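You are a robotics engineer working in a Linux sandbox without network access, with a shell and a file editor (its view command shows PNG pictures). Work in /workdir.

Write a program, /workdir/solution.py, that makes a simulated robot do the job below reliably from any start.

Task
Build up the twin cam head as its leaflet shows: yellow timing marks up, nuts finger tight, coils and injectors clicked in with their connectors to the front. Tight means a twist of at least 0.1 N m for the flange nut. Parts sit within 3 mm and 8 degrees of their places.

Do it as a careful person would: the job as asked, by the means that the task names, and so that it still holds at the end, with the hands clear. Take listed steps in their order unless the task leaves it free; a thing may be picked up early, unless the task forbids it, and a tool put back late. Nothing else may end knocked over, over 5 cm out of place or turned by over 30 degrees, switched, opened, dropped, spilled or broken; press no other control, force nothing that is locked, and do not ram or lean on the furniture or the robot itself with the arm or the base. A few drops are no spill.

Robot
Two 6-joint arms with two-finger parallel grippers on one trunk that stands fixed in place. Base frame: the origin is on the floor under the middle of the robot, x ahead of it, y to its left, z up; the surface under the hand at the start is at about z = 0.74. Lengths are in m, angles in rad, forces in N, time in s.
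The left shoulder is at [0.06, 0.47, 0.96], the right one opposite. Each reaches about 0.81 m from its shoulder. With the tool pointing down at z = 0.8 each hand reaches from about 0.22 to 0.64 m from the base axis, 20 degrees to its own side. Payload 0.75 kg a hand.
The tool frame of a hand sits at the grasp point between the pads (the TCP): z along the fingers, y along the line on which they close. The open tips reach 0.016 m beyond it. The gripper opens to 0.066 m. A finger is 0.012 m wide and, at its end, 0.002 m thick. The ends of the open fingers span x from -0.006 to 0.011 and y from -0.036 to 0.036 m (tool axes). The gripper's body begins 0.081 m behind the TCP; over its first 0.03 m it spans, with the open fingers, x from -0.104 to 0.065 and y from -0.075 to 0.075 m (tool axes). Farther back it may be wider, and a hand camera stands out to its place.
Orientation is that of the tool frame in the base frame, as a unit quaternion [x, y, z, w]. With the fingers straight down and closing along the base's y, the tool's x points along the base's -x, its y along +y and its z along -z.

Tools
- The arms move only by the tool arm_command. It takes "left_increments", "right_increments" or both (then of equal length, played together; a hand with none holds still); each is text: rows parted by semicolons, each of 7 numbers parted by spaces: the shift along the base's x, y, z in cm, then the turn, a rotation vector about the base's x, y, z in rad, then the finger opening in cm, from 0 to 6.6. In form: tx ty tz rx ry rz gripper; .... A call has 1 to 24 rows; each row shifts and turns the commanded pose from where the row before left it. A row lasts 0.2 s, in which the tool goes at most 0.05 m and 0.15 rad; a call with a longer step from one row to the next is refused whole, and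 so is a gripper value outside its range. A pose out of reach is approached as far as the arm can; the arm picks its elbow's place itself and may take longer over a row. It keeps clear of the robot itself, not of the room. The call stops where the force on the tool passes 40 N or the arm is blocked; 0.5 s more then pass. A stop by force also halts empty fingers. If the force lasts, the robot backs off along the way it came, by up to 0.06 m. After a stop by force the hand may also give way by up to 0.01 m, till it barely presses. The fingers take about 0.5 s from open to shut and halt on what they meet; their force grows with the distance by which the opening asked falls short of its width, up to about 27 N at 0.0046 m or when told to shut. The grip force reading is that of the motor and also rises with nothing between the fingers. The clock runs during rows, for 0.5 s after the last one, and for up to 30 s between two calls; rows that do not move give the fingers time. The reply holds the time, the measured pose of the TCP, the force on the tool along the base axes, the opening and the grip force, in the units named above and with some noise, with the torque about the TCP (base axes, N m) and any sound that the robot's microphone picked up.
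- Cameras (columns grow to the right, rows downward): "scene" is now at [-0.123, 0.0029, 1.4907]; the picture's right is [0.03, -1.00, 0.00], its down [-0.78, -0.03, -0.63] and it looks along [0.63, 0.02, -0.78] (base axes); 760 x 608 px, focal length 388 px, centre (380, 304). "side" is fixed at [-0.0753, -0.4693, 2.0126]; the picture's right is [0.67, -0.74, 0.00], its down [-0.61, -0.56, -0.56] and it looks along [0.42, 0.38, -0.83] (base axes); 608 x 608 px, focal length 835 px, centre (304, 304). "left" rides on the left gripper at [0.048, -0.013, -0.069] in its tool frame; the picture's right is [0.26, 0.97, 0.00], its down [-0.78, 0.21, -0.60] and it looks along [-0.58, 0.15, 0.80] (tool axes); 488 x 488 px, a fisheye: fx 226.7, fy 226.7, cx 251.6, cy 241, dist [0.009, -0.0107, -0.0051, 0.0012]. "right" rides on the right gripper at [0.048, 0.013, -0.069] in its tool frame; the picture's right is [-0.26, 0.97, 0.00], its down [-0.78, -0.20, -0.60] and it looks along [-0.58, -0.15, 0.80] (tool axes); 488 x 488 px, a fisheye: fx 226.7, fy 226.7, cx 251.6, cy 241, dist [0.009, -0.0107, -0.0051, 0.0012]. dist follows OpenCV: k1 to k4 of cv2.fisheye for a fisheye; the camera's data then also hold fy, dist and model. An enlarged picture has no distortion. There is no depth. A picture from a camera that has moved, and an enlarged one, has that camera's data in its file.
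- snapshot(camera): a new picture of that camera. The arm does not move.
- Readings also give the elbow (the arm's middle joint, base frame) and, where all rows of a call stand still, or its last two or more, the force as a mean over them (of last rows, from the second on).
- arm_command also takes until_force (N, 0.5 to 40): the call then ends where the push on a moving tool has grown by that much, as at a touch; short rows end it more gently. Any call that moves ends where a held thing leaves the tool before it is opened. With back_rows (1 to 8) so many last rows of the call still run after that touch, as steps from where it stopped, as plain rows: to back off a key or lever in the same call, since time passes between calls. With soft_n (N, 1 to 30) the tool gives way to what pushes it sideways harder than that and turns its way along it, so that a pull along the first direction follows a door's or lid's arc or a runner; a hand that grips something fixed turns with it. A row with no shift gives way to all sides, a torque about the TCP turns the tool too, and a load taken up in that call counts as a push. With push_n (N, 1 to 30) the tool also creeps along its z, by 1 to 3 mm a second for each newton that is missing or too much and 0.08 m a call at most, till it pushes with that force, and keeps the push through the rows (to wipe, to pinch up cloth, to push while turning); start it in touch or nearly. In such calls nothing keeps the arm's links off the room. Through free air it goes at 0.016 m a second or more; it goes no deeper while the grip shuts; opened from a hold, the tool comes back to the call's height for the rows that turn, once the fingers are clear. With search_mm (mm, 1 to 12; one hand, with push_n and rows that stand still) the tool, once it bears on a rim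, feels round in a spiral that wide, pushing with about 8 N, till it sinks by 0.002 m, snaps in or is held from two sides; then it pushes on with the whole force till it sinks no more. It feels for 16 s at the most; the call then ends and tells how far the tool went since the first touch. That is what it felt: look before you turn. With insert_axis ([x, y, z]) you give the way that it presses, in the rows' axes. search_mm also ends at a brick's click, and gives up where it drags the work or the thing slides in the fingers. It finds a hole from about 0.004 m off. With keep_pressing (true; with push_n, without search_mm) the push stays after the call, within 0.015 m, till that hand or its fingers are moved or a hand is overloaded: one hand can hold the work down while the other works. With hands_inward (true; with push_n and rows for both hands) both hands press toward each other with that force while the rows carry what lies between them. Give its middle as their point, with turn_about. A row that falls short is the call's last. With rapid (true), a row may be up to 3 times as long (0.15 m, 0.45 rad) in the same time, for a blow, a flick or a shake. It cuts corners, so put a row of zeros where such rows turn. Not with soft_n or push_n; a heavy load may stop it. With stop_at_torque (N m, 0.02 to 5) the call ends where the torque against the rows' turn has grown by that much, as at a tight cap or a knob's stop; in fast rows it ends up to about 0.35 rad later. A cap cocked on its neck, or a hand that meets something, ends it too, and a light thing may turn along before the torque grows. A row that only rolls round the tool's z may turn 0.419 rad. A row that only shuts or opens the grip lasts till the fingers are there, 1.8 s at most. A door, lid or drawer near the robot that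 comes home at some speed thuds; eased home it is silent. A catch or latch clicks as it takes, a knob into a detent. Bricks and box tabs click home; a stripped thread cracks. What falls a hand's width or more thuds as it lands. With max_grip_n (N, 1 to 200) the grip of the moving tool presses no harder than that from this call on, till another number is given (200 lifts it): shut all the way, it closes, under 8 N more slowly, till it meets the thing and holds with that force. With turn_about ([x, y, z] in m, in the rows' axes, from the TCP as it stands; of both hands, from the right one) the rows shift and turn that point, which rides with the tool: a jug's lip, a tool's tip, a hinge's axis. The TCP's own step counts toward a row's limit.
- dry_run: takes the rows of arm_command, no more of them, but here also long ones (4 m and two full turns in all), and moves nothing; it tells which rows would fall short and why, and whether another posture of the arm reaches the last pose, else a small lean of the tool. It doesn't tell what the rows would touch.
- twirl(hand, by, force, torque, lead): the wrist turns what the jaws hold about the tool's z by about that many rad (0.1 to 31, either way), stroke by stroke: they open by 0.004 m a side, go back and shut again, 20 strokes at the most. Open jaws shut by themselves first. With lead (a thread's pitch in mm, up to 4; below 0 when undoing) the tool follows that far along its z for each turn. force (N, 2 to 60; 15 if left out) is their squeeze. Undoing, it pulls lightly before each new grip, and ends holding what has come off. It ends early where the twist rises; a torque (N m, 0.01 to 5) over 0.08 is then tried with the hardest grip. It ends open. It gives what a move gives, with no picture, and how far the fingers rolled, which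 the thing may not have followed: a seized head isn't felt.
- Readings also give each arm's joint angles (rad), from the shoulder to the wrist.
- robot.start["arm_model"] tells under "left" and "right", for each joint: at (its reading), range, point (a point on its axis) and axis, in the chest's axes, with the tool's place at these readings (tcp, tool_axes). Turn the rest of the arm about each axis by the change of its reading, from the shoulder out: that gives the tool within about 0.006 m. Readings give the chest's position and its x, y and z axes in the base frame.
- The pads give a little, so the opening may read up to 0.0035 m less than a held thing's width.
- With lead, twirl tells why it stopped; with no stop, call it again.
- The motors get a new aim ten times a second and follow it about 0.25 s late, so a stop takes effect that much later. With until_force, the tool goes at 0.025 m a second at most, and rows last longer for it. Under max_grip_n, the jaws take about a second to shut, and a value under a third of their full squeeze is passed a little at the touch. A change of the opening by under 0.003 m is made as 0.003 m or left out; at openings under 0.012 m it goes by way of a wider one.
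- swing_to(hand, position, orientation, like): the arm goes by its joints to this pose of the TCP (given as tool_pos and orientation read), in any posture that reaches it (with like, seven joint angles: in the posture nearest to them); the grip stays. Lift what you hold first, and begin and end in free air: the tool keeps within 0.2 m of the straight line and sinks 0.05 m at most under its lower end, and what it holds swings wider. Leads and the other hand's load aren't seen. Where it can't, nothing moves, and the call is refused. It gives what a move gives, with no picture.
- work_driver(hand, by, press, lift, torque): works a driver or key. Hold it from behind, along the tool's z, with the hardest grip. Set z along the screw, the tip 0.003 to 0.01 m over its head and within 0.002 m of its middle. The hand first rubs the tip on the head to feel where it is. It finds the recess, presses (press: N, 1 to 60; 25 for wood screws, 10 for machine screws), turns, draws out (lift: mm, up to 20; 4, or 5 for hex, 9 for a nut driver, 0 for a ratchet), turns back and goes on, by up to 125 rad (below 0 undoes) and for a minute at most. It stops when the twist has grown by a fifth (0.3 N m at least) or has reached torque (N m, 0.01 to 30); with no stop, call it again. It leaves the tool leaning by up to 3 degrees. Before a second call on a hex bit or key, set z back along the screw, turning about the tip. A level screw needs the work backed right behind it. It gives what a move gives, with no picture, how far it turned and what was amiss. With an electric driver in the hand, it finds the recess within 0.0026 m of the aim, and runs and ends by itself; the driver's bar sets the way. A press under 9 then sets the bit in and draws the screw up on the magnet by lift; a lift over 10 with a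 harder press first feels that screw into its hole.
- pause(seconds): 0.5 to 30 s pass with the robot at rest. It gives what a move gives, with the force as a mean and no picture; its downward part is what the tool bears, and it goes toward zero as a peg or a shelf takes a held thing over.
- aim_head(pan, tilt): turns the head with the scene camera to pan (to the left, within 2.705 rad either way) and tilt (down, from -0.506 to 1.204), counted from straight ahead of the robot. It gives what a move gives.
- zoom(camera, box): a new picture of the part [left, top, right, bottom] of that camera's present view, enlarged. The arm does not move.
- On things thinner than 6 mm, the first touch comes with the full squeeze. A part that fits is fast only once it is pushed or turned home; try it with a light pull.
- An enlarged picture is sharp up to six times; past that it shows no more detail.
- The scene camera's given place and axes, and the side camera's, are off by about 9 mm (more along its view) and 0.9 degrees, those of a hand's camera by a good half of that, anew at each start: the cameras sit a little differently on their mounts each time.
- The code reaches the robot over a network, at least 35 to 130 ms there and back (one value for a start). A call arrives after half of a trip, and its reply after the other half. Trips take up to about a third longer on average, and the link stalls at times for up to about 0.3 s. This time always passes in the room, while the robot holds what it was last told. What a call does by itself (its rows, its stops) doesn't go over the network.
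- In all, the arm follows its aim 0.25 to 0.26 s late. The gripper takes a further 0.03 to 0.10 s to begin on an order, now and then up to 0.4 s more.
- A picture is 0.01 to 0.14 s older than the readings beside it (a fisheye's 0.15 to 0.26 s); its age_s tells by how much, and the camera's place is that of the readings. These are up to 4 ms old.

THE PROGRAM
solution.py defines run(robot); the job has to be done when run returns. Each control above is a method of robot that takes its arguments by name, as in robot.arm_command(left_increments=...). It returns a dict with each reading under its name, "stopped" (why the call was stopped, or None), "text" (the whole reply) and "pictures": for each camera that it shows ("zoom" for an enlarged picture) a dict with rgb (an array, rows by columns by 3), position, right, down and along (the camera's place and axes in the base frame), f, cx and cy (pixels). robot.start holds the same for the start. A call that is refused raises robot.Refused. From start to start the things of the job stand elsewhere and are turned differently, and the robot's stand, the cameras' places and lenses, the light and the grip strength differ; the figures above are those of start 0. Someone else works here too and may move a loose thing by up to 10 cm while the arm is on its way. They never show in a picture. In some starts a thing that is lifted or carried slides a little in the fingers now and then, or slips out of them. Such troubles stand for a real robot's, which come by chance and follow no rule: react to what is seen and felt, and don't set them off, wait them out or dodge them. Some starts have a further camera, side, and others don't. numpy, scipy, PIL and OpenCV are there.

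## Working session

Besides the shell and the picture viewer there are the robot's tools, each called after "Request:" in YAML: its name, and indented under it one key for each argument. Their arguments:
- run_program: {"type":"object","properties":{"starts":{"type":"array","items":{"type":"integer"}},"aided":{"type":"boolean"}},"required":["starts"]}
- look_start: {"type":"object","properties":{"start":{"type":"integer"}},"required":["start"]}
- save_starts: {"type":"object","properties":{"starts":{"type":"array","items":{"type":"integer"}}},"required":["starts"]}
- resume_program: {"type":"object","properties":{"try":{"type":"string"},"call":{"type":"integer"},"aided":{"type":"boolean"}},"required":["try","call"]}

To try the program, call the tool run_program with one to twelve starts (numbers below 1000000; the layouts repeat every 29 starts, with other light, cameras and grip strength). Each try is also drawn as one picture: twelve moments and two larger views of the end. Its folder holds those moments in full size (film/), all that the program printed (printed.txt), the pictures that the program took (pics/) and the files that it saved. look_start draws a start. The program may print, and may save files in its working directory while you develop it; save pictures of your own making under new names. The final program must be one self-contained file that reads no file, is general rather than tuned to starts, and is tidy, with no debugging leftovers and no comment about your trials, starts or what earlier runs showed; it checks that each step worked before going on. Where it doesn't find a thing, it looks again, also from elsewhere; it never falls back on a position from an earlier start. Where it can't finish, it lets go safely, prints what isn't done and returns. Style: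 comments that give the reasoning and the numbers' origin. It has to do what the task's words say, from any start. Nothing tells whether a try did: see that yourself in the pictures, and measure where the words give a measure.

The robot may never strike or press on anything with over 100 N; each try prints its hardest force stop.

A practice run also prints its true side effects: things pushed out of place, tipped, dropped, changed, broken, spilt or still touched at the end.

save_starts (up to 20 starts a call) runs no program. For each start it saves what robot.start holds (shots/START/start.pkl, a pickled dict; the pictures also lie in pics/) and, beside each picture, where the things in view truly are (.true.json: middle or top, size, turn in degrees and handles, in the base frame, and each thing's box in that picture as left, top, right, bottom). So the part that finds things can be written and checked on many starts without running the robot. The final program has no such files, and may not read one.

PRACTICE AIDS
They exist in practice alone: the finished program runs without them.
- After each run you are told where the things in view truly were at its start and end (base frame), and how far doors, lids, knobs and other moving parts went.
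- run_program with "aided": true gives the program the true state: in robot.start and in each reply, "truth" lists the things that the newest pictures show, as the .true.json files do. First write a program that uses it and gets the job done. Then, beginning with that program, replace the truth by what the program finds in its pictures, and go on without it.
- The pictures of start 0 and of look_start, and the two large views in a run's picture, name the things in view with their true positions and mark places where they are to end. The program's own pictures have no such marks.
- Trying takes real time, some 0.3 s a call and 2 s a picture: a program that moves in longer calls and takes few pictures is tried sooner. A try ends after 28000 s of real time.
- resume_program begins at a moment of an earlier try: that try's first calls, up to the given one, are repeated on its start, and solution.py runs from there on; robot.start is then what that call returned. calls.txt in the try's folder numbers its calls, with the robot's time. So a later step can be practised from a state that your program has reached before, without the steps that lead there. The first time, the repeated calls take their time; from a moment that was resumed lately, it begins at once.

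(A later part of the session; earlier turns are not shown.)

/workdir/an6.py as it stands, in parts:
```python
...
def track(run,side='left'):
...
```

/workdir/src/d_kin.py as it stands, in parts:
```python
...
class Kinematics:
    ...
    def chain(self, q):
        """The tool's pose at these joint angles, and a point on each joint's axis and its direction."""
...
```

```bash
cd /workdir && cat src/c_shapes.py exp/common.py exp/e6.py exp/e7.py an6.py replay.py logwrap.py mk.sh
```

```text
# ---------------------------------------------------------------- the kit
# All sizes were measured in enlarged pictures from several sides.  The head's frame stands on
# the bench under its middle: x from inlet to exhaust, y towards the sprockets' end.

DECK = 84.0         # the face with the tappet bores
SADDLE = 110.0      # the camshafts' axis, and the face that the bridges sit on
STUD_TIP = 137.5
WELL_TOP = 104.0    # the coils' tubes
BOSS_TOP = 63.0     # the injectors' bosses
TAPPET_HEIGHT, BRIDGE_HEIGHT, NUT_HEIGHT = 24.0, 18.0, 13.0
NUT_FLATS = 12.4
BORES = [(x, y) for x in (45, -45) for y in (-62, -26, 26, 62)]
STUDS = [(x, y) for y in (-95, 95) for x in (70, -70)]
WELLS = [(0, -44), (0, 44)]
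PORTS = [(-100.5, -44), (-100.5, 44)]
LABEL_X = 73.0      # the INLET and EXHAUST labels lie this far either side of the middle


def head_shape():
    s = Shape(4)
    s.slab((-95, 95), (-144.6, 144.6), (0, 7), 9)
    s.slab((-84.8, 84.8), (-107.8, 107.8), (7, DECK), 9)
    for x, y in BORES:
        s.circle((x, y, DECK), 15)
    for x, y in STUDS:
        s.rod((x, y, SADDLE), (x, y, STUD_TIP - 1), 4, rims=(False, False))
        s.circle((x, y, STUD_TIP), 3.1)
        s.circle((np.sign(x) * 84, np.sign(y) * 134, 11.7), 4.9)        # the plate's bolts
    for x, y in WELLS:
        s.rod((x, y, DECK), (x, y, WELL_TOP), 13.9, rims=(False, True))
        s.circle((x, y, WELL_TOP), 10.8)
    for x, y in PORTS:
        s.slab((-112.8, -80), (y - 21.9, y + 21.9), (24, BOSS_TOP), 7)
        s.circle((x, y, BOSS_TOP), 7.2)
        s.circle((-115.5, y, 35.2), 9, X)
    for side in (-1, 1):
        s.outline(rectangle((side * LABEL_X - 8, side * LABEL_X + 8), (-38, 38), DECK))
        ys = sorted((side * 86, side * 104))        # a bearing wall with its two saddles
        s.box((-80, 80), ys, (DECK, 98), edges=False)
        for xs in ((-80, -57.6), (-32.4, 32.4), (57.6, 80)):
            s.box(xs, ys, (98, SADDLE), edges=False)
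            s.outline(rectangle(xs, ys, SADDLE))
        for y in ys:
            s.line((-80, y, DECK), (-80, y, SADDLE))
    ys = (-118, -111)                               # the red plate, slotted for the camshafts' tails
    s.box((-66, 66), ys, (60, 99), edges=False)
    for xs in ((-66, -51.3), (-38.6, 38.6), (51.3, 66)):
        s.box(xs, ys, (99, 114.2), edges=False)
        s.outline(rectangle(xs, ys, 114.2))
    s.outline([(-66, -118, 114), (-66, -118, 60), (66, -118, 60), (66, -118, 114)], closed=False)
    s.outline([(-66, -111, 114), (-66, -111, 60), (-66, -118, 60)], closed=False)
    return s.done()


def tray_shape():
    s = Shape(5)
    s.slab((-52, 52), (-106, 106), (0, 6.4), 5)
    return s.done()


def stand_shape():
    """The stand of the coils and injectors."""
    s = Shape(5)
    s.slab((-22, 22), (-106, 106), (0, 19.2), 5)
    return s.done()


def cradle_shape():
    """The cradle of the camshafts."""
    s = Shape(5)
    s.box((-55.8, 55.8), (-100, 100), (0, 3), edges=False)
    s.outline(rectangle((-55.8, 55.8), (-100, 100), 3))
    for ys in ((-100, -90), (90, 100)):
        s.box((-56, 56), ys, (3, 21), edges=False)
        for xs in ((-56, -44.6), (-19.4, 19.4), (44.6, 56)):
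            s.box(xs, ys, (21, 33.8), edges=False)
            s.outline(rectangle(xs, ys, 33.8))
        for y in ys:
            s.line((-56, y, 3), (-56, y, 33.8))
    return s.done()


def tappet_shape():
    """Origin in the middle of its foot."""
    s = Shape(2.5)
    s.rod(0.7 * Z, (TAPPET_HEIGHT - 0.3) * Z, 13.95)
    s.circle(TAPPET_HEIGHT * Z, 10)         # the shim
    return s.done()


def camshaft_shape():
    """Origin in the middle of the coloured band, y towards the sprocket, z to the timing mark."""
    s = Shape(3)
    s.rod(-11 * Y, 11 * Y, 10.5)
    for side in (-1, 1):
        for a, b in ((11.5, 19.7), (32.3, 55.7), (68.3, 80)):
            s.rod(side * a * Y, side * b * Y, 10.4, rims=(False, False))
        s.rod(side * 80 * Y, side * 84 * Y, 14.5)                               # thrust collar
        s.rod(side * 85 * Y, side * 104.6 * Y, 11.3, rims=(False, True))        # journal
        heel = [(side * 15.2 * np.cos(a), 0, 15.2 * np.sin(a)) for a in np.linspace(-2.1, 2.1, 9)]
        nose = [(side * (6.7 * np.cos(a) - 16), 0, 6.7 * np.sin(a)) for a in np.linspace(2.1, 4.18, 4)]
        for middle in (side * 26, side * 62):
            ring = np.array(heel + nose) + (middle - 6.3) * Y
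            s.prism(ring, 12.6 * Y, edges=False)
            s.outline(ring)
            s.outline(ring + 12.6 * Y)
    s.rod(105 * Y, 118 * Y, 10.4, rims=(False, False))
    s.rod(118 * Y, 126 * Y, 28, rims=(False, False), sides=False)               # sprocket
    s.outline(rectangle((-3, 3), (117.7, 126.3), 29.3))                         # timing mark
    s.box((-4.1, 4.1), (-122, -108), (-10, 10))                                 # flat tail
    return s.done()


def bridge_shape():
    """Origin in the middle of its underside, x along it."""
    s = Shape(4)
    s.box((-80, 80), (-9, 9), (0, BRIDGE_HEIGHT), edges=False)
    s.outline(rectangle((-80, 80), (-9, 9), BRIDGE_HEIGHT))
    for end in (-1, 1):
        s.circle((end * 70, 0, BRIDGE_HEIGHT), 4.3)
        s.line((end * 80, -9, 0), (end * 80, 9, 0))
        for y in (-9, 9):
            s.line((end * 80, y, 0), (end * 80, y, BRIDGE_HEIGHT))
            s.line((end * 57, y, 0), (end * 80, y, 0))
            s.line((0, y, 0), (end * 33, y, 0))
    return s.done()


def nut_shape():
    """Origin under the flange; two of its flats face along y."""
    s = Shape(1.8)
    ring = polygon(1.6 * Z, NUT_FLATS / np.sqrt(3), 6)
    rise = (NUT_HEIGHT - 1.6) * Z
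    s.prism(ring, rise, edges=False)
    s.outline(ring + rise)
    for corner in ring:
        s.line(corner, corner + rise)
    s.circle(NUT_HEIGHT * Z, 4.3)
    s.rod(0 * Z, 1.5 * Z, 8.35, sides=False)
    return s.done()


def injector_shape():
    """Origin in the middle of its top; the connector points along -x."""
    s = Shape(2)
    s.rod(-10 * Z, 0 * Z, 6, rims=(False, True), sides=False)
    s.rod(-46 * Z, -10.4 * Z, 8.7, rims=(False, True))
    s.box((-21, -8), (-6.5, 6.5), (-26.9, -16.2))
    return s.done()


def coil_shape():
    """Origin in the middle of its top; the connector points along -x."""
    s = Shape(3)
    s.box((-14.5, 14.5), (-14.5, 14.5), (-20, -0.7), edges=False)
    s.outline(rectangle((-13, 13), (-13, 13), 0))
    s.box((-29, -14.5), (-8.5, 8.5), (-16.1, -5.5))
    s.rod(-43.5 * Z, -20 * Z, 13.35, rims=(True, False))
    s.rod(-90 * Z, -43.5 * Z, 10.5, rims=(False, False))
    return s.done()


def finger_shape(side):
    """The finger on that side of the hand's y; origin in the middle of its tip's inner edge."""
    def section(back):
        return np.array([(5.2 + 0.193 * back, side * 0.094 * back, -back),
                         (5.2 + 0.193 * back, side * (0.4 + 0.488 * back), -back),
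                         (-5.2 - 0.339 * back, side * (0.4 + 0.488 * back), -back),
                         (-5.2 - 0.339 * back, side * 0.094 * back, -back)])
    s = Shape(2)
    tip, middle, root = section(0), section(38), section(52)
    for a, b in ((tip[1], middle[1]), (tip[3], middle[3]), (tip[0], tip[3])):
        s.line(a, b)
    for x in (2.7, -8.5):       # the window in the finger
        s.line((-1.4, side * 1.8, -17.7), (x, side * 3.8, -38))
    s.solid(tip + (0, -side * 0.4, 0.4), root + (0.6, -side * 0.4, 0))
    s.solid(root, root - 45 * Z)
    return s.done()


def known_world():
    W=dict(head=Body('head',shift(595,125,740),head_shape()),tray=Body('tray',shift(553,403,740),tray_shape()),stand=Body('stand',shift(657,403,740),stand_shape()),cradle=Body('cradle',shift(651,-185,740),cradle_shape()))
    t=tappet_shape(); c=camshaft_shape()
    for i,(x,y) in enumerate((x,y) for x in (525,581) for y in (325,377,429,481)): W['t%d'%i]=Body('tappet',shift(x,y,742.8),t)
    for i,x in enumerate((619,683)): W['c%d'%i]=Body('cam',shift(x,-185,773.4),c)
    for i,y in enumerate((485,439)): W['i%d'%i]=Body('inj',shift(657,y,806.4),injector_shape())
    for i,y in enumerate((385,325)): W['k%d'%i]=Body('coil',shift(657,y,849.2),coil_shape())
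    return W
def draw(view,fit,scale=1.5):
    im=cv2.resize(view.rgb,None,fx=scale,fy=scale,interpolation=cv2.INTER_CUBIC)
    for e in fit.edges:
        if e.view is not view: continue
        for p,a,o,s in zip(e.pixels,e.along,e.offset,e.strength):
            c=(0,255,0) if abs(o)<1 and s>0.15 else (255,0,255)
            p1=((p+0.5-a*1.2)*scale-0.5)*16; p2=((p+0.5+a*1.2)*scale-0.5)*16
            cv2.line(im,tuple(np.round(p1).astype(int)),tuple(np.round(p2).astype(int)),c,1,cv2.LINE_AA,4)
    return im
NSHOW=[0]
def show(fit,tag):
    vs=list(dict.fromkeys(e.view for e in fit.edges)); NSHOW[0]+=1
    if vs: cv2.imwrite('v%03d_%s.png'%(NSHOW[0],tag),np.hstack([draw(v,fit,732/v.rgb.shape[0])[:730] for v in vs])[...,::-1])
def six(d): return np.r_[d[:3],d[3:]/DEG].round(2)
def experiment(robot):
    W=known_world(); L=Arm(robot,'left'); R=Arm(robot,'right'); fixed=list(W.values()); head=W['head']
    R.go(pose((300,-400,930),aim(15*DEG)))
    L.go(pose((330,300,930),aim(-30*DEG)))
    for a in (L,R): f=find_camera_mount(a)
    def look(tag=''):
        b=L.hand.T; f=sight(L,[x for x in fixed if x is not L.held]); print('look',tag,f and round(f.quality(),2),six(difference(L.hand.T,b))); return f
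    L.grip(36)
    for p,az,tilt in (((450,330,930),-20,15),((530,220,930),-30,35),((600,150,930),-45,45)):
        L.go(pose(p,aim(az*DEG,tilt*DEG))); look()
    scene=Body('scene',camera_pose(robot.start['pictures']['scene'])); sv=View(robot.start['pictures']['scene'],scene)
    order=['t4','t5','t6','t7','t0','t1','t2','t3']
    for (bx,by),name in zip(BORES,order):
        t=W[name]; seat=head.T@shift(bx,by,70); others=[b for b in fixed if b is not t]
        def grasp(T,az,tilt): return pose(apply(T,(0,0,TAPPET_HEIGHT-5)),aim(az,tilt))@shift(z=4)
        pts=hand_points(L,34)
        def best(T,tilt):
            away=T[:3,3]-L.kinematics.shoulder; az0=np.arctan2(away[1],away[0]); out=[]
            for d in np.arange(-45,46,15)*DEG:
                G=grasp(T,az0+d,tilt); e=min(ease(L,G),ease(L,shift(z=28)@G))
                if e>0: out.append((min(e,clearance(apply(G,pts),others)/4)-0.1*abs(d),az0+d,e))
            return max(out,default=(-1,0,0))
        t0=time.process_time()
        opts=[(min(a[0],b[0])-0.1*tilt,tilt,a,b) for tilt in np.arange(10,46,5)*DEG for a,b in [(best(t.T,tilt),best(seat,tilt))]]
        m,tilt,a,b=max(opts); print(name,'plan %.2f tilt %.0f az %.0f %.0f'%(m,tilt/DEG,a[1]/DEG,b[1]/DEG),np.round([a,b],2)[:,[0,2]].ravel(),'cpu %.1f'%(time.process_time()-t0))
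        G=grasp(t.T,a[1],tilt); L.opening=38; travel(L,shift(z=25)@G,fixed); f=look('pre')
        L.go(shift(z=12)@G); L.slide(G[:3,3]+3*Z-L.hand.T[:3,3]); ok=L.steer(np.zeros(3),G[:3,3],1.0,1.0); print(' at',ok,six(difference(L.hand.T,G)))
        L.grip(0); print(' grip',L.width,L.reply['left_grip_force'],six(difference(L.hand.T,G)))
        t.attach(L.hand); t.T[1,3]=0; L.held=t; T0=t.T.copy()
        want=grasp(seat,b[1],tilt)
        travel(L,shift(z=14+14)@want,fixed); 
        v=L.snapshot(); z=L.zoom(v,v.project(t.world[:3,3]),200)
        sight(L,others,[v]); f=Fit([v,z],others+[t],{L.hand:L.calibration.doubt(L.q)*4,t:[1.5,1.5,1.5,.05,.05,.001]},L.fingers,(6,4,3,2,1.5,1,1)); show(f,name)
        print(' held',round(f.quality([t]),2),round(f.quality(others),2),six(to_six(inv(T0)@t.T)),'lean %.1f'%(lean_of(t.world)/DEG),L.width); L.seen(f.covariance[L.hand])
        up=rot(np.cross(t.world[:3,2],Z))@t.world[:3,:3]; goal=pose(seat[:3,3],up)@inv(t.T)
        L.go(shift(z=14+8)@goal); n=robot.n; ok=L.steer(t.T[:3,3],seat[:3,3]+16.5*Z,0.6,1.5); print(' steer',ok,robot.n-n,t.world[:3,3]-seat[:3,3],'lean %.1f'%(lean_of(t.world)/DEG))
        for k in range(4):
            L.slide((0,0,-4.5),t.world[:3,3],free=False); print('  down',t.world[:3,3]-seat[:3,3],L.force)
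        L.grip(35); L.held=None; t.attach(None); L.go(shift(z=25)@L.hand.T)
        v=L.snapshot(); z=L.zoom(v,v.project(t.world[:3,3]),160); sight(L,others,[v]); t.T=seat.copy()
        f=Fit([v,z],fixed,{L.hand:L.calibration.doubt(L.q)*4,t:[.5,.5,3,.02,.02,.001]},L.fingers,(8,6,4,3,2,1.5,1,1)); show(f,name+'in'); print(' in',round(f.quality([t]),2),t.T[:3,3]-seat[:3,3])
        if name=='t4': zoom(robot,'scene',sv,sv.project(L.hand.T[:3,3]-80*L.hand.T[:3,2]),150)
    L.go(shift(z=60,x=-40)@L.hand.T)
def experiment(robot):
    rng=np.random.default_rng(1); M=np.diag([1,-1,1.])
    for p,az,tilt in (((640,150,960),-30,40),((660,250,950),-20,25),((560,330,900),-40,30),((400,330,830),-20,0),((520,220,930),-10,10),((680,120,960),-30,50)):
        T=pose(p,aim(az*DEG,tilt*DEG)); U=pose(M@T[:3,3]+(0,-100,0),aim(-az*DEG+10*DEG,tilt*DEG))
        U[:3,3]=np.array([60,-470,0])+rot(-10*DEG*Z)@(M@T[:3,3]-(60,-470,0)); U[:3,:3]=aim(-az*DEG-10*DEG,tilt*DEG); U[2,3]=max(U[2,3],900)
        for side,G in (('left',T),('right',U)):
            robot.swing_to(hand=side,position=list(G[:3,3]/1000),orientation=list(Rotation.from_matrix(G[:3,:3]).as_quat()))
        at=np.zeros((2,3))
        for k in range(40):
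            kw={}
            for i,side in enumerate(('left','right')):
                d=rng.normal(0,[3,3,5])*(1 if k%2 else 1.6)-0.25*at[i]; at[i]+=d
                kw[side+'_increments']='%.5f %.5f %.5f 0 0 0 6.6;0 0 0 0 0 0 6.6;0 0 0 0 0 0 6.6'%tuple(d/10)
            robot.arm_command(**kw)
            if k%10==9: robot.pause(seconds=1.5)
from dev import *
class Fake: pass
def track(run,side='left'):
    L=pickle.load(open(run+'/log.pkl','rb')); rb=Fake(); rb.start=L[0]; A=Arm(rb,side); K=A.kinematics
    C=K.forward(A.command); qc=A.command; out=[]
    for r in L[1:]:
        if r['call']=='swing_to' and r['kw']['hand']==side:
            C=pose(np.array(r['kw']['position'])*1000,Rotation.from_quat(r['kw']['orientation']).as_matrix()); A.read(r); qc=K.inverse(C,A.q); out.append(dict(q=A.q,qc=[qc],r=r,turn=9,n=0))
        if r['call']=='arm_command' and side+'_increments' in r['kw']:
            rows=np.array([[float(v) for v in w.split()] for w in r['kw'][side+'_increments'].split(';')]); qs=[]
            for w in rows: C=moved(C,np.r_[w[:3]*10,w[3:6]]); q=K.inverse(C,qc); qc=qc if q is None else q; qs.append(qc)
            A.read(r); out.append(dict(q=A.q,qc=qs,r=r,turn=np.abs(rows[:,3:6]).sum(),n=len(rows),rows=rows))
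    return A,out
if __name__=='__main__':
    A,o=track(sys.argv[1])
    for a,b in list(zip(o,o[1:]))[int(sys.argv[2]):int(sys.argv[3])]:
        sag,band=A.slack(b['q']); f=lambda v:' '.join('%5.1f'%x for x in np.clip(v*1000,-99,99))
        print('T' if b['turn'] else ' ','%2d'%b['n'],'dc',f(b['qc'][-1]-a['qc'][-1]),'| dq',f(b['q']-a['q']),'| e',f(b['qc'][-1]-b['q']-sag),'| b1 %.1f'%(band[1]*1000))
"""Runs a try's own solution.py against its log; afterwards FR holds the locals of each frame at the stop."""
import pickle, glob, os, sys, numpy as np, traceback
from PIL import Image
np.set_printoptions(precision=2, suppress=True, linewidth=200)
class Stop(BaseException): pass
class Replay:
    class Refused(Exception): pass
    def __init__(s,run,upto=None):
        s.L=pickle.load(open(run+'/log.pkl','rb')); s.n=0; s.run=run; s.upto=upto
        s.files=[f for f in sorted(glob.glob(run+'/pics/*.png'),key=lambda f:int(os.path.basename(f).split('_')[0])) if not os.path.basename(f).startswith('000_')]
        k=0
        for r in s.L[1:]:
            for name,p in r['pictures'].items(): p['file']=s.files[k] if k<len(s.files) else None; k+=1
        for name,p in s.L[0]['pictures'].items(): p['file']=run+'/pics/000_%s.png'%name
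        s.start=s.load(0)
    def load(s,n):
        r=dict(s.L[n]); r['pictures']={k:dict(p,rgb=np.array(Image.open(p['file']).convert('RGB'))) for k,p in r['pictures'].items()}; return r
    def __getattr__(s,name):
        def call(**kw):
            if s.n+1>=len(s.L) or s.n==s.upto or s.L[s.n+1]['call']!=name: raise Stop(f'{s.n} {name}')
            s.n+=1; return s.load(s.n)
        return call
def replay(run,upto=None,src=None,quiet=True):
    import io,contextlib
    G={'__name__':'sol'}; exec(compile(open(src or run+'/solution.py').read(),src or run+'/solution.py','exec'),G)
    rb=Replay(run,upto); G['note']=lambda **k:None; FR={}; cwd=os.getcwd(); os.makedirs('/workdir/tmp/rp',exist_ok=True)
    rb.files=None
    for r in rb.L:
        for p in r['pictures'].values(): p['file']=p['file'] and os.path.abspath(p['file'])
    os.chdir('/workdir/tmp/rp')
    try:
        with contextlib.redirect_stdout(io.StringIO() if quiet else sys.stdout): G['experiment'](rb)
    except BaseException as e:
        print('stopped:',repr(e)); tb=e.__traceback__
        while tb: FR[tb.tb_frame.f_code.co_name]=tb.tb_frame.f_locals; tb=tb.tb_next
    os.chdir(cwd)
    return G,FR


# ---- development only
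import pickle, time, traceback
np.set_printoptions(precision=2, suppress=True, linewidth=200)
LOG=[]
class Logged:
    def __init__(s,robot): s._r=robot; s.start=robot.start; s.Refused=robot.Refused; s.n=0; s.add('start',{},robot.start)
    def add(s,name,kw,r):
        d={k:v for k,v in r.items() if k not in('pictures',)}; d['call']=name; d['kw']=kw; d['n']=s.n
        d['pictures']={k:{a:b for a,b in p.items() if a!='rgb'} for k,p in r.get('pictures',{}).items()}
        LOG.append(d)
    def __getattr__(s,name):
        f=getattr(s._r,name)
        def call(**kw):
            r=f(**kw); s.n+=1; s.add(name,kw,r); return r
        return call
def note(**kw): LOG[-1].setdefault('notes',{}).update(kw)
def run(robot):
    try: experiment(Logged(robot))
    except Exception: print(traceback.format_exc())
    finally: pickle.dump(LOG,open('log.pkl','wb'))
#!/bin/bash
# mk.sh exp/eN.py : sources up to y_, the experiment and the logging wrapper
cd /workdir; cat src/[a-y]_*.py "$@" logwrap.py > solution.py; python3 -m py_compile solution.py
```

```bash
cd /workdir && python3 an6.py runs/012_start0 0 84
```

```text
   3 dc  -8.0  -3.4  -2.8   7.4   6.4 -11.5 | dq  -5.1   1.1  -7.3   3.6   1.2  -0.4 | e  -5.5   7.3  -5.4   7.8  -2.4  -9.8 | b1 13.9
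   3 dc   0.5 -10.1  14.2  -0.4  -4.1   0.6 | dq   0.0   0.0   0.0   0.0   0.0   0.0 | e  -4.9  -2.8   8.9   7.5  -6.6  -9.2 | b1 13.9
   3 dc   6.3  -6.1  27.0  -5.5 -21.1   8.5 | dq   0.1  -0.2  23.0  -1.7 -18.6  -0.3 | e   1.3  -8.8  12.8   3.8  -9.1  -0.4 | b1 13.9
   3 dc   3.7  -2.4   3.4  -3.6  -1.0   5.5 | dq   1.4  -0.3   7.2  -0.9  -3.1   2.8 | e   3.6 -10.9   9.0   1.1  -7.1   2.3 | b1 13.9
   3 dc  26.5 -22.3  43.8 -26.0 -21.7  40.0 | dq  28.6 -15.5  44.7 -23.8 -23.2  38.0 | e   1.5 -17.9   8.1  -0.8  -5.6   4.2 | b1 13.8
   3 dc  -7.9  42.4 -70.8   7.8  28.5 -12.0 | dq  -3.0   9.5 -46.2   6.1  21.3  -4.7 | e  -3.4  15.1 -16.5   0.8   1.6  -3.0 | b1 13.9
   3 dc   9.8   7.6 -20.9  -9.4  13.4  14.5 | dq   0.5  11.3 -28.6  -6.9  16.8   5.5 | e   5.9  11.5  -8.8  -1.6  -1.9   6.0 | b1 13.9
   3 dc  -3.0   4.2  -6.8   2.8   2.6  -4.4 | dq   0.2   5.6  -8.3   0.0   2.3   0.1 | e   2.7  10.1  -7.3   1.3  -1.5   1.6 | b1 14.0
   3 dc -16.6  -2.4  -5.4  15.6   7.9 -24.2 | dq -10.7   1.2  -6.4  14.5   9.6 -17.0 | e  -3.2   6.5  -6.3   2.2  -3.2  -5.6 | b1 14.0
   3 dc  -0.0  13.5 -38.4  -0.3  24.9   0.4 | dq   0.3   7.9 -35.4  -0.5  23.7  -0.8 | e  -3.5  12.2  -9.2   2.4  -2.1  -4.4 | b1 14.0
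   3 dc  -5.2  -2.9  36.5   5.4 -33.5  -8.2 | dq  -5.6  -0.0  17.1   4.9 -29.1  -8.3 | e  -3.1   9.2  10.1   2.8  -6.3  -4.3 | b1 14.0
   3 dc  -5.9  -1.2  27.0   6.3 -25.6  -9.6 | dq  -4.5  -0.5  27.7   6.3 -25.8  -9.1 | e  -4.4   8.4   9.3   2.7  -6.2  -4.8 | b1 14.0
   3 dc  -2.5 -27.9  34.2   2.7  -6.2  -4.1 | dq  -3.3   0.1  28.4   2.7  -3.4  -4.1 | e  -3.7 -19.6  15.1   2.7  -9.2  -4.7 | b1 14.0
   3 dc   3.1   1.6 -21.2  -3.5  19.5   5.3 | dq   0.2   0.6  -3.1  -0.1  15.8   0.6 | e  -0.9 -18.6  -3.0  -0.8  -5.6  -0.0 | b1 14.0
   3 dc  -9.4  15.2 -10.7   9.2  -4.3 -14.2 | dq  -7.1  -0.6  -5.8   6.6  -1.3  -9.1 | e  -3.1  -2.7  -7.9   1.7  -8.5  -5.1 | b1 14.0
   3 dc  -1.5   7.5 -16.7   1.1   9.3  -1.7 | dq  -0.1   0.4 -22.0   0.5   6.9  -0.9 | e  -4.5   4.5  -2.6   2.2  -6.1  -5.9 | b1 14.0
   3 dc   2.8   1.7  31.4  -1.5 -33.2   2.6 | dq   0.4   0.1   9.5  -0.7 -28.0   0.0 | e  -2.1   6.0  19.3   1.4 -11.3  -3.3 | b1 14.0
   3 dc  -1.2 -13.7  -8.5   0.4  22.2  -0.7 | dq  -0.4  -0.3   3.0   1.3  13.2   0.4 | e  -2.9  -7.3   7.9   0.4  -2.4  -4.4 | b1 14.0
   3 dc  -4.4  37.6 -53.8   3.6  16.3  -5.7 | dq  -2.2  14.1 -31.0   1.4  14.4  -3.3 | e  -5.1  16.4 -15.0   2.6  -0.4  -6.9 | b1 14.1
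   3 dc   3.0  -7.2  17.3  -2.5 -10.2   3.9 | dq   0.1   0.9  -1.0  -0.6  -5.0  -0.2 | e  -2.2   8.3   3.3   0.7  -5.5  -2.7 | b1 14.1
   3 dc   7.9  51.2 -36.3  -7.2 -15.1  11.1 | dq   0.2  44.8 -20.2  -5.2 -14.2   3.8 | e   5.5  14.9 -12.8  -1.2  -6.5   4.7 | b1 14.2
   3 dc   0.9 -36.8  58.5  -0.2 -21.8   0.5 | dq   0.5  -4.4  36.8  -0.4 -20.9   0.3 | e   5.9 -17.6   8.8  -1.0  -7.4   4.9 | b1 14.2
   3 dc  -0.2 -21.0  22.0   0.2  -1.0  -0.4 | dq   0.3 -20.8  23.0  -0.0  -3.0  -0.0 | e   5.4 -18.0   7.9  -0.8  -5.4   4.5 | b1 14.1
   3 dc   5.8   4.8  -7.2  -5.9   2.3   9.0 | dq   4.8   0.3  -0.9  -4.5   1.0   7.2 | e   6.4 -13.5   1.6  -2.1  -4.0   6.4 | b1 14.1
   3 dc  -0.1   7.4 -24.6  -0.3  17.2   0.4 | dq   0.4   0.3 -20.1  -1.9  17.5   1.7 | e   6.0  -6.4  -2.9  -0.5  -4.3   5.1 | b1 14.1
   3 dc  -0.5   7.9 -11.2   0.4   3.3  -0.6 | dq   0.5  -0.2  -4.1  -0.5   1.0   0.3 | e   5.0   1.7 -10.0   0.5  -2.0   4.2 | b1 14.1
   3 dc   2.8 -20.4  79.8  -1.5 -59.5   2.6 | dq   2.1  -0.4  60.3   0.2 -54.5   1.9 | e   5.8 -18.4   9.4  -1.2  -7.0   5.0 | b1 14.0
   3 dc  -1.1 -18.3  -4.9   0.7  23.2  -1.1 | dq   0.5 -18.1  -0.4  -2.0  17.3   0.7 | e   4.1 -18.7   5.0   1.5  -1.1   3.1 | b1 14.0
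   3 dc   2.1 -10.8   4.8  -2.3   5.9   3.5 | dq   0.7 -13.1   5.4  -1.0   3.2   1.6 | e   5.5 -16.4   4.4   0.2   1.6   5.0 | b1 13.9
   3 dc  -1.5 -20.1  32.8   1.8 -12.7  -2.7 | dq   0.2 -15.5  25.5  -0.1  -5.1   0.3 | e   3.7 -21.1  11.7   2.0  -6.0   2.1 | b1 13.8
   3 dc  -5.1  18.6 -20.2   5.2   1.7  -7.9 | dq   0.1   0.4  -2.4   4.7   0.3  -2.5 | e  -1.4  -2.8  -6.1   2.4  -4.6  -3.3 | b1 13.8
   3 dc   1.4  -1.5  13.7  -1.1 -12.2   1.7 | dq  -0.1  -0.7   0.5   0.1  -7.4  -0.3 | e   0.1  -3.6   7.1   1.3  -9.4  -1.4 | b1 13.8
   3 dc  16.3  45.5 -99.0 -17.5  56.1  26.5 | dq  12.2  31.3 -85.7 -13.8  48.8  19.4 | e   4.2  11.1  -9.0  -2.2  -2.1   5.8 | b1 14.1
   3 dc  -1.1  -1.6 -41.0   0.8  42.6  -1.2 | dq   0.2   1.2 -42.8  -1.0  44.3   0.6 | e   2.9   8.3  -7.1  -0.5  -3.8   3.9 | b1 14.1
   3 dc  -1.3 -15.3  59.7   1.6 -44.3  -2.3 | dq   0.2  -0.3  38.5  -0.7 -36.7  -0.6 | e   1.4  -6.8  14.0   1.8 -11.4   2.2 | b1 14.1
   3 dc  -2.4   5.4 -16.0   2.2  10.6  -3.4 | dq   0.0   0.3  -2.2   0.5   6.5   0.2 | e  -1.0  -1.7   0.2   3.6  -7.3  -1.5 | b1 14.1
   3 dc  -0.0 -10.9  20.1   0.1  -9.2  -0.2 | dq  -0.1  -0.6   3.2   0.0  -5.4   0.6 | e  -0.9 -12.1  17.0   3.7 -11.1  -2.2 | b1 14.1
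   3 dc  -2.0  -4.5  10.6   2.0  -6.1  -3.1 | dq  -0.2   0.1   4.2   1.2  -4.8  -0.5 | e  -2.7 -16.7  23.5   4.5 -12.4  -4.8 | b1 14.1
   3 dc   7.8 -17.9  13.2  -7.8   4.7  11.9 | dq   1.4 -12.5  22.2  -3.6  -1.2   4.9 | e   3.8 -22.2  14.4   0.4  -6.6   2.3 | b1 14.0
   3 dc  -7.5   9.6   2.0   7.5 -11.5 -11.5 | dq   0.1  -0.3   0.4   3.1  -6.3  -1.2 | e  -3.8 -12.3  16.0   4.7 -11.7  -8.0 | b1 14.0
T  0 dc -99.0  95.5 -99.0 -12.6  99.0  20.5 | dq -99.0  63.8 -99.0  -7.8  99.0   9.3 | e   2.0  20.1 -27.2  -0.0  16.2   3.2 | b1 14.4
   3 dc   1.2   4.5 -13.7  -0.5   9.2   1.3 | dq  -0.0  10.7 -26.2   1.5  22.1  -1.0 | e   3.2  13.9 -14.6  -2.1   3.3   5.4 | b1 14.5
   3 dc  -0.6 -29.9  62.3   0.2 -32.4  -0.6 | dq  -0.1   1.2  41.7   0.4 -26.9   0.1 | e   2.7 -17.2   6.0  -2.3  -2.4   4.7 | b1 14.5
   3 dc   5.2  19.9 -55.2  -2.4  35.3   5.6 | dq   2.2   0.3 -38.1  -0.6  32.4   4.7 | e   5.6   2.4 -11.2  -4.1   0.6   5.6 | b1 14.5
   3 dc  -1.1  10.0   0.1   0.5 -10.1  -1.2 | dq  -0.1   1.9  -7.5  -0.5  -2.5   0.7 | e   4.6  10.6  -3.6  -3.0  -7.0   3.7 | b1 14.5
   3 dc   9.7  14.1 -27.4  -4.5  13.3  10.5 | dq   8.9  12.2 -25.0  -2.9   8.8  10.3 | e   5.4  12.6  -6.0  -4.5  -2.5   4.0 | b1 14.5
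   3 dc  -4.1 -16.6  71.6   1.7 -55.0  -4.1 | dq   0.0  -1.0  55.9  -0.0 -52.7  -0.8 | e   1.3  -3.1   9.6  -2.8  -4.7   0.7 | b1 14.5
   3 dc  -4.9  24.7  -8.8   2.3 -16.0  -5.4 | dq  -0.5  11.6  -1.5   1.5 -15.1  -1.6 | e  -3.0  10.0   2.4  -2.1  -5.6  -3.0 | b1 14.6
   3 dc  -3.3 -13.4  20.4   1.6  -7.0  -3.7 | dq  -1.7  -1.1  12.7   0.8  -9.0  -0.8 | e  -4.6  -2.3  10.1  -1.3  -3.6  -5.9 | b1 14.6
   3 dc   5.5 -32.9  65.6  -2.7 -32.7   6.4 | dq   0.3 -19.2  71.0  -0.4 -34.4  -0.6 | e   0.6 -16.2   4.6  -3.7  -2.1   1.1 | b1 14.4
   3 dc  -3.5   5.5 -16.8   1.7  11.3  -4.1 | dq  -0.3  -0.3  -2.6   0.3   8.7   0.0 | e  -2.6 -10.4  -9.6  -2.2   0.5  -3.0 | b1 14.4
   3 dc   2.0  -8.7  10.8  -1.0  -2.1   2.4 | dq  -0.1  -0.9   0.4  -0.0   0.1  -0.1 | e  -0.5 -18.1   0.8  -3.2  -1.7  -0.6 | b1 14.4
   3 dc  -4.3  26.1 -70.3   2.1  44.2  -5.0 | dq   0.0   1.3 -53.1  -0.1  38.7  -0.2 | e  -4.8   6.8 -16.4  -1.0   3.9  -5.5 | b1 14.5
   3 dc   8.0  -8.9  15.0  -3.8  -6.0   9.0 | dq  -0.1  -0.0   0.1  -0.0   0.1  -0.1 | e   3.4  -2.0  -1.5  -4.7  -2.2   3.6 | b1 14.5
   3 dc  -6.4 -31.9  49.2   3.0 -17.3  -7.2 | dq   0.2 -19.0  45.5  -0.2 -19.1   0.1 | e  -3.3 -15.1   2.1  -1.5  -0.4  -3.7 | b1 14.4
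   3 dc   8.3  14.7 -10.8  -4.0  -3.8   9.5 | dq  -0.1   0.2  -0.5  -0.7  -7.5  -0.0 | e   5.1  -0.7  -8.2  -4.9   3.4   5.8 | b1 14.4
   3 dc  -5.2  21.9 -60.8   2.6  38.9  -6.1 | dq   0.1   4.9 -48.9   0.2  35.2  -0.2 | e  -0.2  16.4 -20.0  -2.5   7.0  -0.1 | b1 14.4
   3 dc -16.1   2.3  49.2   7.7 -51.5 -18.2 | dq -13.0   8.1  18.1   5.6 -40.7 -11.6 | e  -3.3  10.7  11.1  -0.5  -3.8  -6.7 | b1 14.5
   3 dc   7.3 -18.8  10.6  -3.5   8.3   8.4 | dq  -0.1   0.0  19.0  -0.2   0.6  -1.2 | e   4.1  -8.1   2.6  -3.8   3.8   2.9 | b1 14.4
   3 dc  -5.1 -17.2  17.0   2.4   0.2  -5.8 | dq   0.2  -9.3  16.4  -0.2   0.8   0.2 | e  -1.1 -16.1   3.3  -1.2   3.2  -3.2 | b1 14.4
   3 dc   1.9  22.1 -65.4  -1.0  43.4   2.3 | dq  -0.2   1.0 -44.7  -0.2  42.5  -0.0 | e   1.0   5.0 -17.5  -1.9   4.1  -0.9 | b1 14.4
   3 dc  -8.8  11.8  -7.0   4.2  -4.8  -9.9 | dq  -3.1   0.7  -6.8   2.1  -0.9  -4.9 | e  -4.8  16.2 -17.7   0.1   0.2  -5.9 | b1 14.4
   3 dc   8.4  18.9 -51.2  -4.0  32.3   9.5 | dq   0.1  18.7 -49.9  -0.3  27.3   0.1 | e   3.6  16.5 -18.9  -3.6   5.2   3.5 | b1 14.5
   3 dc  -7.9 -29.1  85.6   3.8 -56.4  -9.0 | dq  -0.1  -1.0  55.4   0.6 -47.3  -0.2 | e  -4.2 -11.7  11.3  -0.4  -3.9  -5.3 | b1 14.5
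   3 dc   1.9 -11.2   6.2  -0.9   5.0   2.1 | dq   0.0  -6.7  14.0  -0.4  -0.4   0.2 | e  -2.4 -16.3   3.5  -0.9   1.4  -3.4 | b1 14.5
   3 dc   7.1 -15.0  21.2  -3.4  -6.2   8.1 | dq   0.1 -14.6  19.1   0.2  -2.6   0.0 | e   4.7 -16.7   5.6  -4.5  -2.2   4.7 | b1 14.4
   3 dc  -4.1  14.8 -32.5   1.9  17.7  -4.5 | dq  -0.1   0.5 -16.1  -0.2  13.7  -0.0 | e   0.8  -2.4 -10.8  -2.4   1.8   0.1 | b1 14.4
   3 dc  -0.3   9.2   0.3   0.2  -9.5  -0.4 | dq  -0.2   0.0   0.2   0.4  -5.5  -0.3 | e   0.7   6.8 -10.6  -2.6  -2.1   0.1 | b1 14.4
   3 dc  -7.1 -12.7  39.8   3.5 -27.1  -8.2 | dq  -1.6  -0.8  21.2   1.3 -26.4  -1.2 | e  -4.8  -5.2   8.0  -0.4  -2.7  -6.9 | b1 14.4
   3 dc   8.8  49.3 -44.6  -4.2  -4.7  10.0 | dq   0.1  32.7 -26.2  -1.8  -4.8   0.3 | e   3.9  11.6 -10.4  -2.8  -2.7   2.8 | b1 14.5
   3 dc  -1.4 -32.4  19.6   0.7  12.8  -1.6 | dq   0.5  -0.4   0.3  -0.2  10.6  -0.5 | e   2.1 -20.3   8.9  -1.9  -0.5   1.8 | b1 14.5
   3 dc   2.1  -2.0  -6.7  -1.0   8.7   2.4 | dq  -0.3  -3.1  -0.5   0.5   7.9   0.9 | e   4.5 -19.3   2.7  -3.5   0.3   3.3 | b1 14.5
   3 dc   2.9  21.4 -57.5  -1.4  36.2   3.3 | dq   2.7  -0.1 -38.5  -2.5  33.8   2.7 | e   4.7   2.2 -16.3  -2.3   2.6   3.9 | b1 14.5
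   3 dc  -5.6  44.5 -86.5   2.6  42.1  -6.1 | dq   0.2  37.3 -96.3   0.9  44.4   0.9 | e  -1.1   9.6  -6.5  -0.6   0.4  -3.1 | b1 14.7
   3 dc  10.0 -26.7  51.4  -4.6 -24.7  10.9 | dq   2.7  -0.7  37.3  -1.0 -20.2   1.5 | e   6.2 -16.4   7.5  -4.3  -4.2   6.3 | b1 14.7
   3 dc  -5.6  13.5 -21.9   2.6   8.5  -6.2 | dq  -0.2   0.4  -9.7   0.6   6.4  -0.1 | e   0.7  -3.4  -4.6  -2.2  -2.2   0.2 | b1 14.7
   3 dc   1.0   7.7 -24.1  -0.4  16.4   1.1 | dq   0.1  -0.2 -14.5  -0.3  10.7   0.1 | e   1.6   4.5 -14.2  -2.4   3.5   1.2 | b1 14.7
   3 dc -14.4 -25.8  40.2   6.7 -14.4 -15.9 | dq -11.8  -2.0  17.4   5.8  -7.6 -11.1 | e  -1.1 -19.3   8.6  -1.6  -3.3  -3.6 | b1 14.7
   3 dc  -1.9  18.0 -31.3   0.8  13.3  -2.0 | dq  -0.0   0.7 -17.4  -0.3  11.1  -2.0 | e  -2.9  -2.0  -5.3  -0.5  -1.1  -3.6 | b1 14.7
   3 dc   4.4 -17.6  16.1  -2.0   1.5   4.8 | dq  -0.1  -0.5   1.4   0.3   2.0  -0.0 | e   1.6 -19.1   9.5  -2.8  -1.6   1.3 | b1 14.7
   3 dc   0.3  -5.4   6.4  -0.1  -0.9   0.3 | dq  -0.1  -7.1   7.5  -0.0   0.3  -0.0 | e   2.0 -17.5   8.3  -2.9  -2.9   1.6 | b1 14.7
T  0 dc -99.0 -99.0  99.0  99.0 -99.0 -99.0 | dq -99.0 -99.0  99.0  99.0 -99.0 -99.0 | e  -6.0 -13.5   7.8   6.2  -0.3 -17.6 | b1 11.3
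   3 dc  -5.2 -16.8  -2.9  -7.4  19.9   6.3 | dq  -4.1 -16.4   0.5  -4.5  20.9  -3.8 | e  -7.1 -14.0   4.4   3.2  -1.3  -7.6 | b1 11.2
   3 dc  -8.6  11.9  -9.2   6.1   0.6 -12.9 | dq  -9.8  -0.6   0.1   4.0   0.1  -8.2 | e  -5.8  -1.5  -5.0   5.3  -0.7 -12.3 | b1 11.2
```

```bash
cd /workdir && cat > an7.py <<'EOF'
from an6 import *
rows=[]
for run in ('runs/012_start0','runs/012_start2'):
    for side in ('left','right'):
        A,o=track(run,side); blocks=[]
        for r in o:
            if r['n']==0: blocks.append([r])
            else: blocks[-1].append(r)
        print(run,side)
        for b in blocks:
            q=np.array([r['q'] for r in b]); c=np.array([r['qc'][-1] for r in b]); dq=np.diff(q,axis=0)[2:]; e=(c-q)[3:]*1000
            T,points,axes=A.kinematics.chain(q.mean(0)); s=''
            ups=[];los=[]
            for j in range(6):
                up=e[dq[:,j]>0.003,j]; lo=e[dq[:,j]<-0.003,j]
                m=lambda v:(np.median(v) if len(v) else np.nan); ups.append(m(up)); los.append(m(lo))
                s+='| %6.1f %4.1f (%.1f) '%((m(up)+m(lo))/2,(m(up)-m(lo))/2,np.sqrt((np.sum((up-up.mean())**2)+np.sum((lo-lo.mean())**2))/max(1,len(up)+len(lo)-2)) if len(up) and len(lo) else np.nan)
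            print(q.mean(0).round(2),s)
            rows.append((run,side,q.mean(0),np.array(ups),np.array(los)))
pickle.dump(rows,open('tmp/bands.pkl','wb'))
EOF
python3 an7.py 2>&1 | grep -v Warn
```

```text
runs/012_start0 left
[ 0.5   0.73  1.04  0.02  0.72 -0.03] |    0.5  3.7 (1.5) |  -25.6 15.1 (2.2) |   -7.7  9.2 (4.6) |    0.7  2.0 (1.1) |   -7.8  2.5 (2.5) |    0.2  5.0 (1.3) 
[ 0.35  0.81  0.82  0.    1.11 -0.  ] |    1.0  4.4 (1.9) |  -25.7 13.9 (2.3) |  -10.4  9.5 (4.7) |    nan  nan (nan) |   -3.2  1.9 (2.5) |   -0.5  5.3 (1.5) 
[ 0.18  0.39  1.72  0.42  0.64 -0.81] |   -0.4  4.6 (1.3) |  -18.6 12.2 (3.3) |   -8.8  8.2 (2.9) |    8.2  1.6 (1.2) |   -4.2  2.3 (1.6) |   -7.9  5.0 (2.2) 
[0.39 0.31 2.01 0.   0.85 0.04] |    0.6  3.8 (1.3) |  -15.5  9.4 (2.4) |   -7.9  8.6 (2.3) |    nan  nan (nan) |    1.2  2.6 (2.8) |   -0.7  4.1 (2.3) 
[ 0.52  0.54  1.29 -0.06  1.19  0.37] |   -0.1  3.8 (1.4) |  -19.8 13.7 (2.0) |  -12.3  9.8 (3.0) |    nan  nan (nan) |    1.5  1.0 (2.6) |   -0.3  4.7 (2.3) 
[ 0.52  0.86  0.83  0.01  0.63 -0.01] |   -0.4  3.3 (1.1) |  -26.1 18.8 (3.0) |  -10.9 11.6 (7.9) |    1.0  0.8 (1.3) |   -4.2  3.8 (4.4) |   -0.4  4.4 (1.6) 
runs/012_start0 right
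[ 0.33  0.73  1.01  0.02  0.74 -0.03] |   -1.9  4.7 (1.2) |  -25.6 14.2 (1.9) |  -10.1  8.3 (3.6) |    5.6  1.9 (1.7) |   -4.4  1.2 (2.1) |   -5.7  4.1 (2.1) 
[ 0.18  0.82  0.78 -0.    1.15  0.01] |    0.6  5.5 (1.0) |  -24.8 15.1 (3.8) |  -14.5  7.5 (5.3) |   -0.9  1.7 (0.5) |   -0.3  1.1 (2.9) |   -1.2  4.7 (1.1) 
[ 0.    0.42  1.68  0.43  0.65 -0.81] |    0.4  6.0 (1.9) |  -20.7 11.9 (1.8) |   -8.9  9.4 (2.2) |    0.4  2.2 (1.4) |   -2.3  1.5 (1.6) |    0.3  4.6 (2.1) 
[0.2  0.18 1.94 0.   1.05 0.03] |    0.8  7.0 (1.5) |  -14.0  8.6 (1.5) |  -11.8  8.9 (2.0) |    nan  nan (nan) |    1.4  1.0 (1.6) |   -0.6  5.4 (1.3) 
[ 0.35  0.54  1.31 -0.06  1.17  0.37] |   -0.2  5.8 (1.0) |  -19.5 13.0 (1.5) |  -11.4  9.0 (4.0) |    nan  nan (nan) |   -0.4  1.5 (2.5) |    0.1  5.4 (1.0) 
[ 0.34  0.83  0.88  0.01  0.61 -0.01] |   -0.6  5.7 (1.0) |  -25.7 15.2 (3.7) |  -13.8  8.0 (6.1) |    3.2  2.6 (1.4) |   -3.0  1.4 (4.0) |   -2.0  6.1 (1.9) 
runs/012_start2 left
[ 0.5   0.73  1.04  0.02  0.72 -0.03] |    0.3  3.9 (1.4) |  -24.3 15.2 (1.6) |  -13.7  6.8 (2.9) |   -6.5  1.5 (0.9) |    0.5  2.0 (1.5) |    5.7  4.4 (1.3) 
[ 0.35  0.81  0.82  0.    1.11 -0.  ] |   -0.0  4.7 (1.2) |  -25.0 14.7 (9.6) |  -11.4  8.0 (3.5) |   -1.4  1.2 (0.1) |   -2.6  1.3 (2.2) |    0.4  4.8 (1.3) 
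[ 0.18  0.39  1.72  0.43  0.64 -0.81] |    0.6  5.5 (1.0) |  -19.6 12.0 (0.8) |   -9.5  7.5 (2.1) |   -0.1  1.5 (1.2) |   -3.7  1.8 (1.3) |    2.3  5.1 (1.6) 
[ 0.39  0.31  2.01 -0.    0.84  0.04] |   -1.7  6.2 (1.3) |  -15.0 10.0 (1.1) |   -9.6  7.2 (2.2) |    nan  nan (nan) |    3.2  1.7 (1.3) |   -4.9  5.9 (1.3) 
[ 0.52  0.54  1.29 -0.06  1.19  0.37] |   -0.1  5.1 (1.0) |  -20.0 13.5 (0.9) |  -13.2  8.1 (2.5) |    nan  nan (nan) |    3.1  1.9 (1.4) |   -2.0  4.9 (0.7) 
[ 0.52  0.85  0.83  0.01  0.62 -0.01] |    0.1  4.7 (1.1) |  -23.6 16.1 (2.3) |  -18.1  7.4 (4.2) |   -2.3  1.5 (1.1) |    0.5  1.6 (2.1) |    0.3  4.6 (2.8) 
runs/012_start2 right
[ 0.33  0.72  1.02  0.02  0.74 -0.03] |    0.2  3.6 (1.0) |  -22.7 15.0 (1.3) |  -15.2  7.9 (3.3) |   -1.9  1.6 (0.7) |    0.1  2.5 (2.3) |    1.8  5.2 (0.8) 
[ 0.18  0.82  0.78 -0.    1.14  0.01] |   -0.0  3.5 (0.7) |  -18.4 15.2 (2.2) |  -24.5  8.5 (4.6) |    1.1  1.5 (0.6) |    6.9  2.3 (2.3) |   -1.8  5.2 (0.8) 
[ 0.01  0.42  1.68  0.43  0.64 -0.81] |   -0.5  4.1 (1.0) |  -19.4 12.3 (1.2) |  -11.7  8.4 (1.5) |   -0.9  1.7 (0.8) |    0.4  1.9 (1.1) |    2.6  5.0 (1.6) 
[0.2  0.18 1.94 0.   1.05 0.03] |    0.5  4.2 (1.0) |  -14.8  9.7 (0.8) |   -9.8  7.3 (1.2) |    nan  nan (nan) |    0.5  1.5 (1.0) |    0.7  5.4 (0.9) 
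[ 0.35  0.54  1.3  -0.06  1.17  0.38] |    0.3  4.2 (1.0) |  -19.8 13.5 (1.4) |  -10.9  7.7 (2.9) |    nan  nan (nan) |   -0.7  2.3 (1.5) |   -2.3  5.9 (1.2) 
[ 0.34  0.83  0.88  0.01  0.61 -0.01] |   -0.4  3.7 (1.3) |  -26.4 15.6 (2.2) |  -12.2  8.0 (3.9) |    4.7  1.4 (1.0) |   -3.0  2.8 (2.0) |   -5.1  5.5 (1.3) 
```

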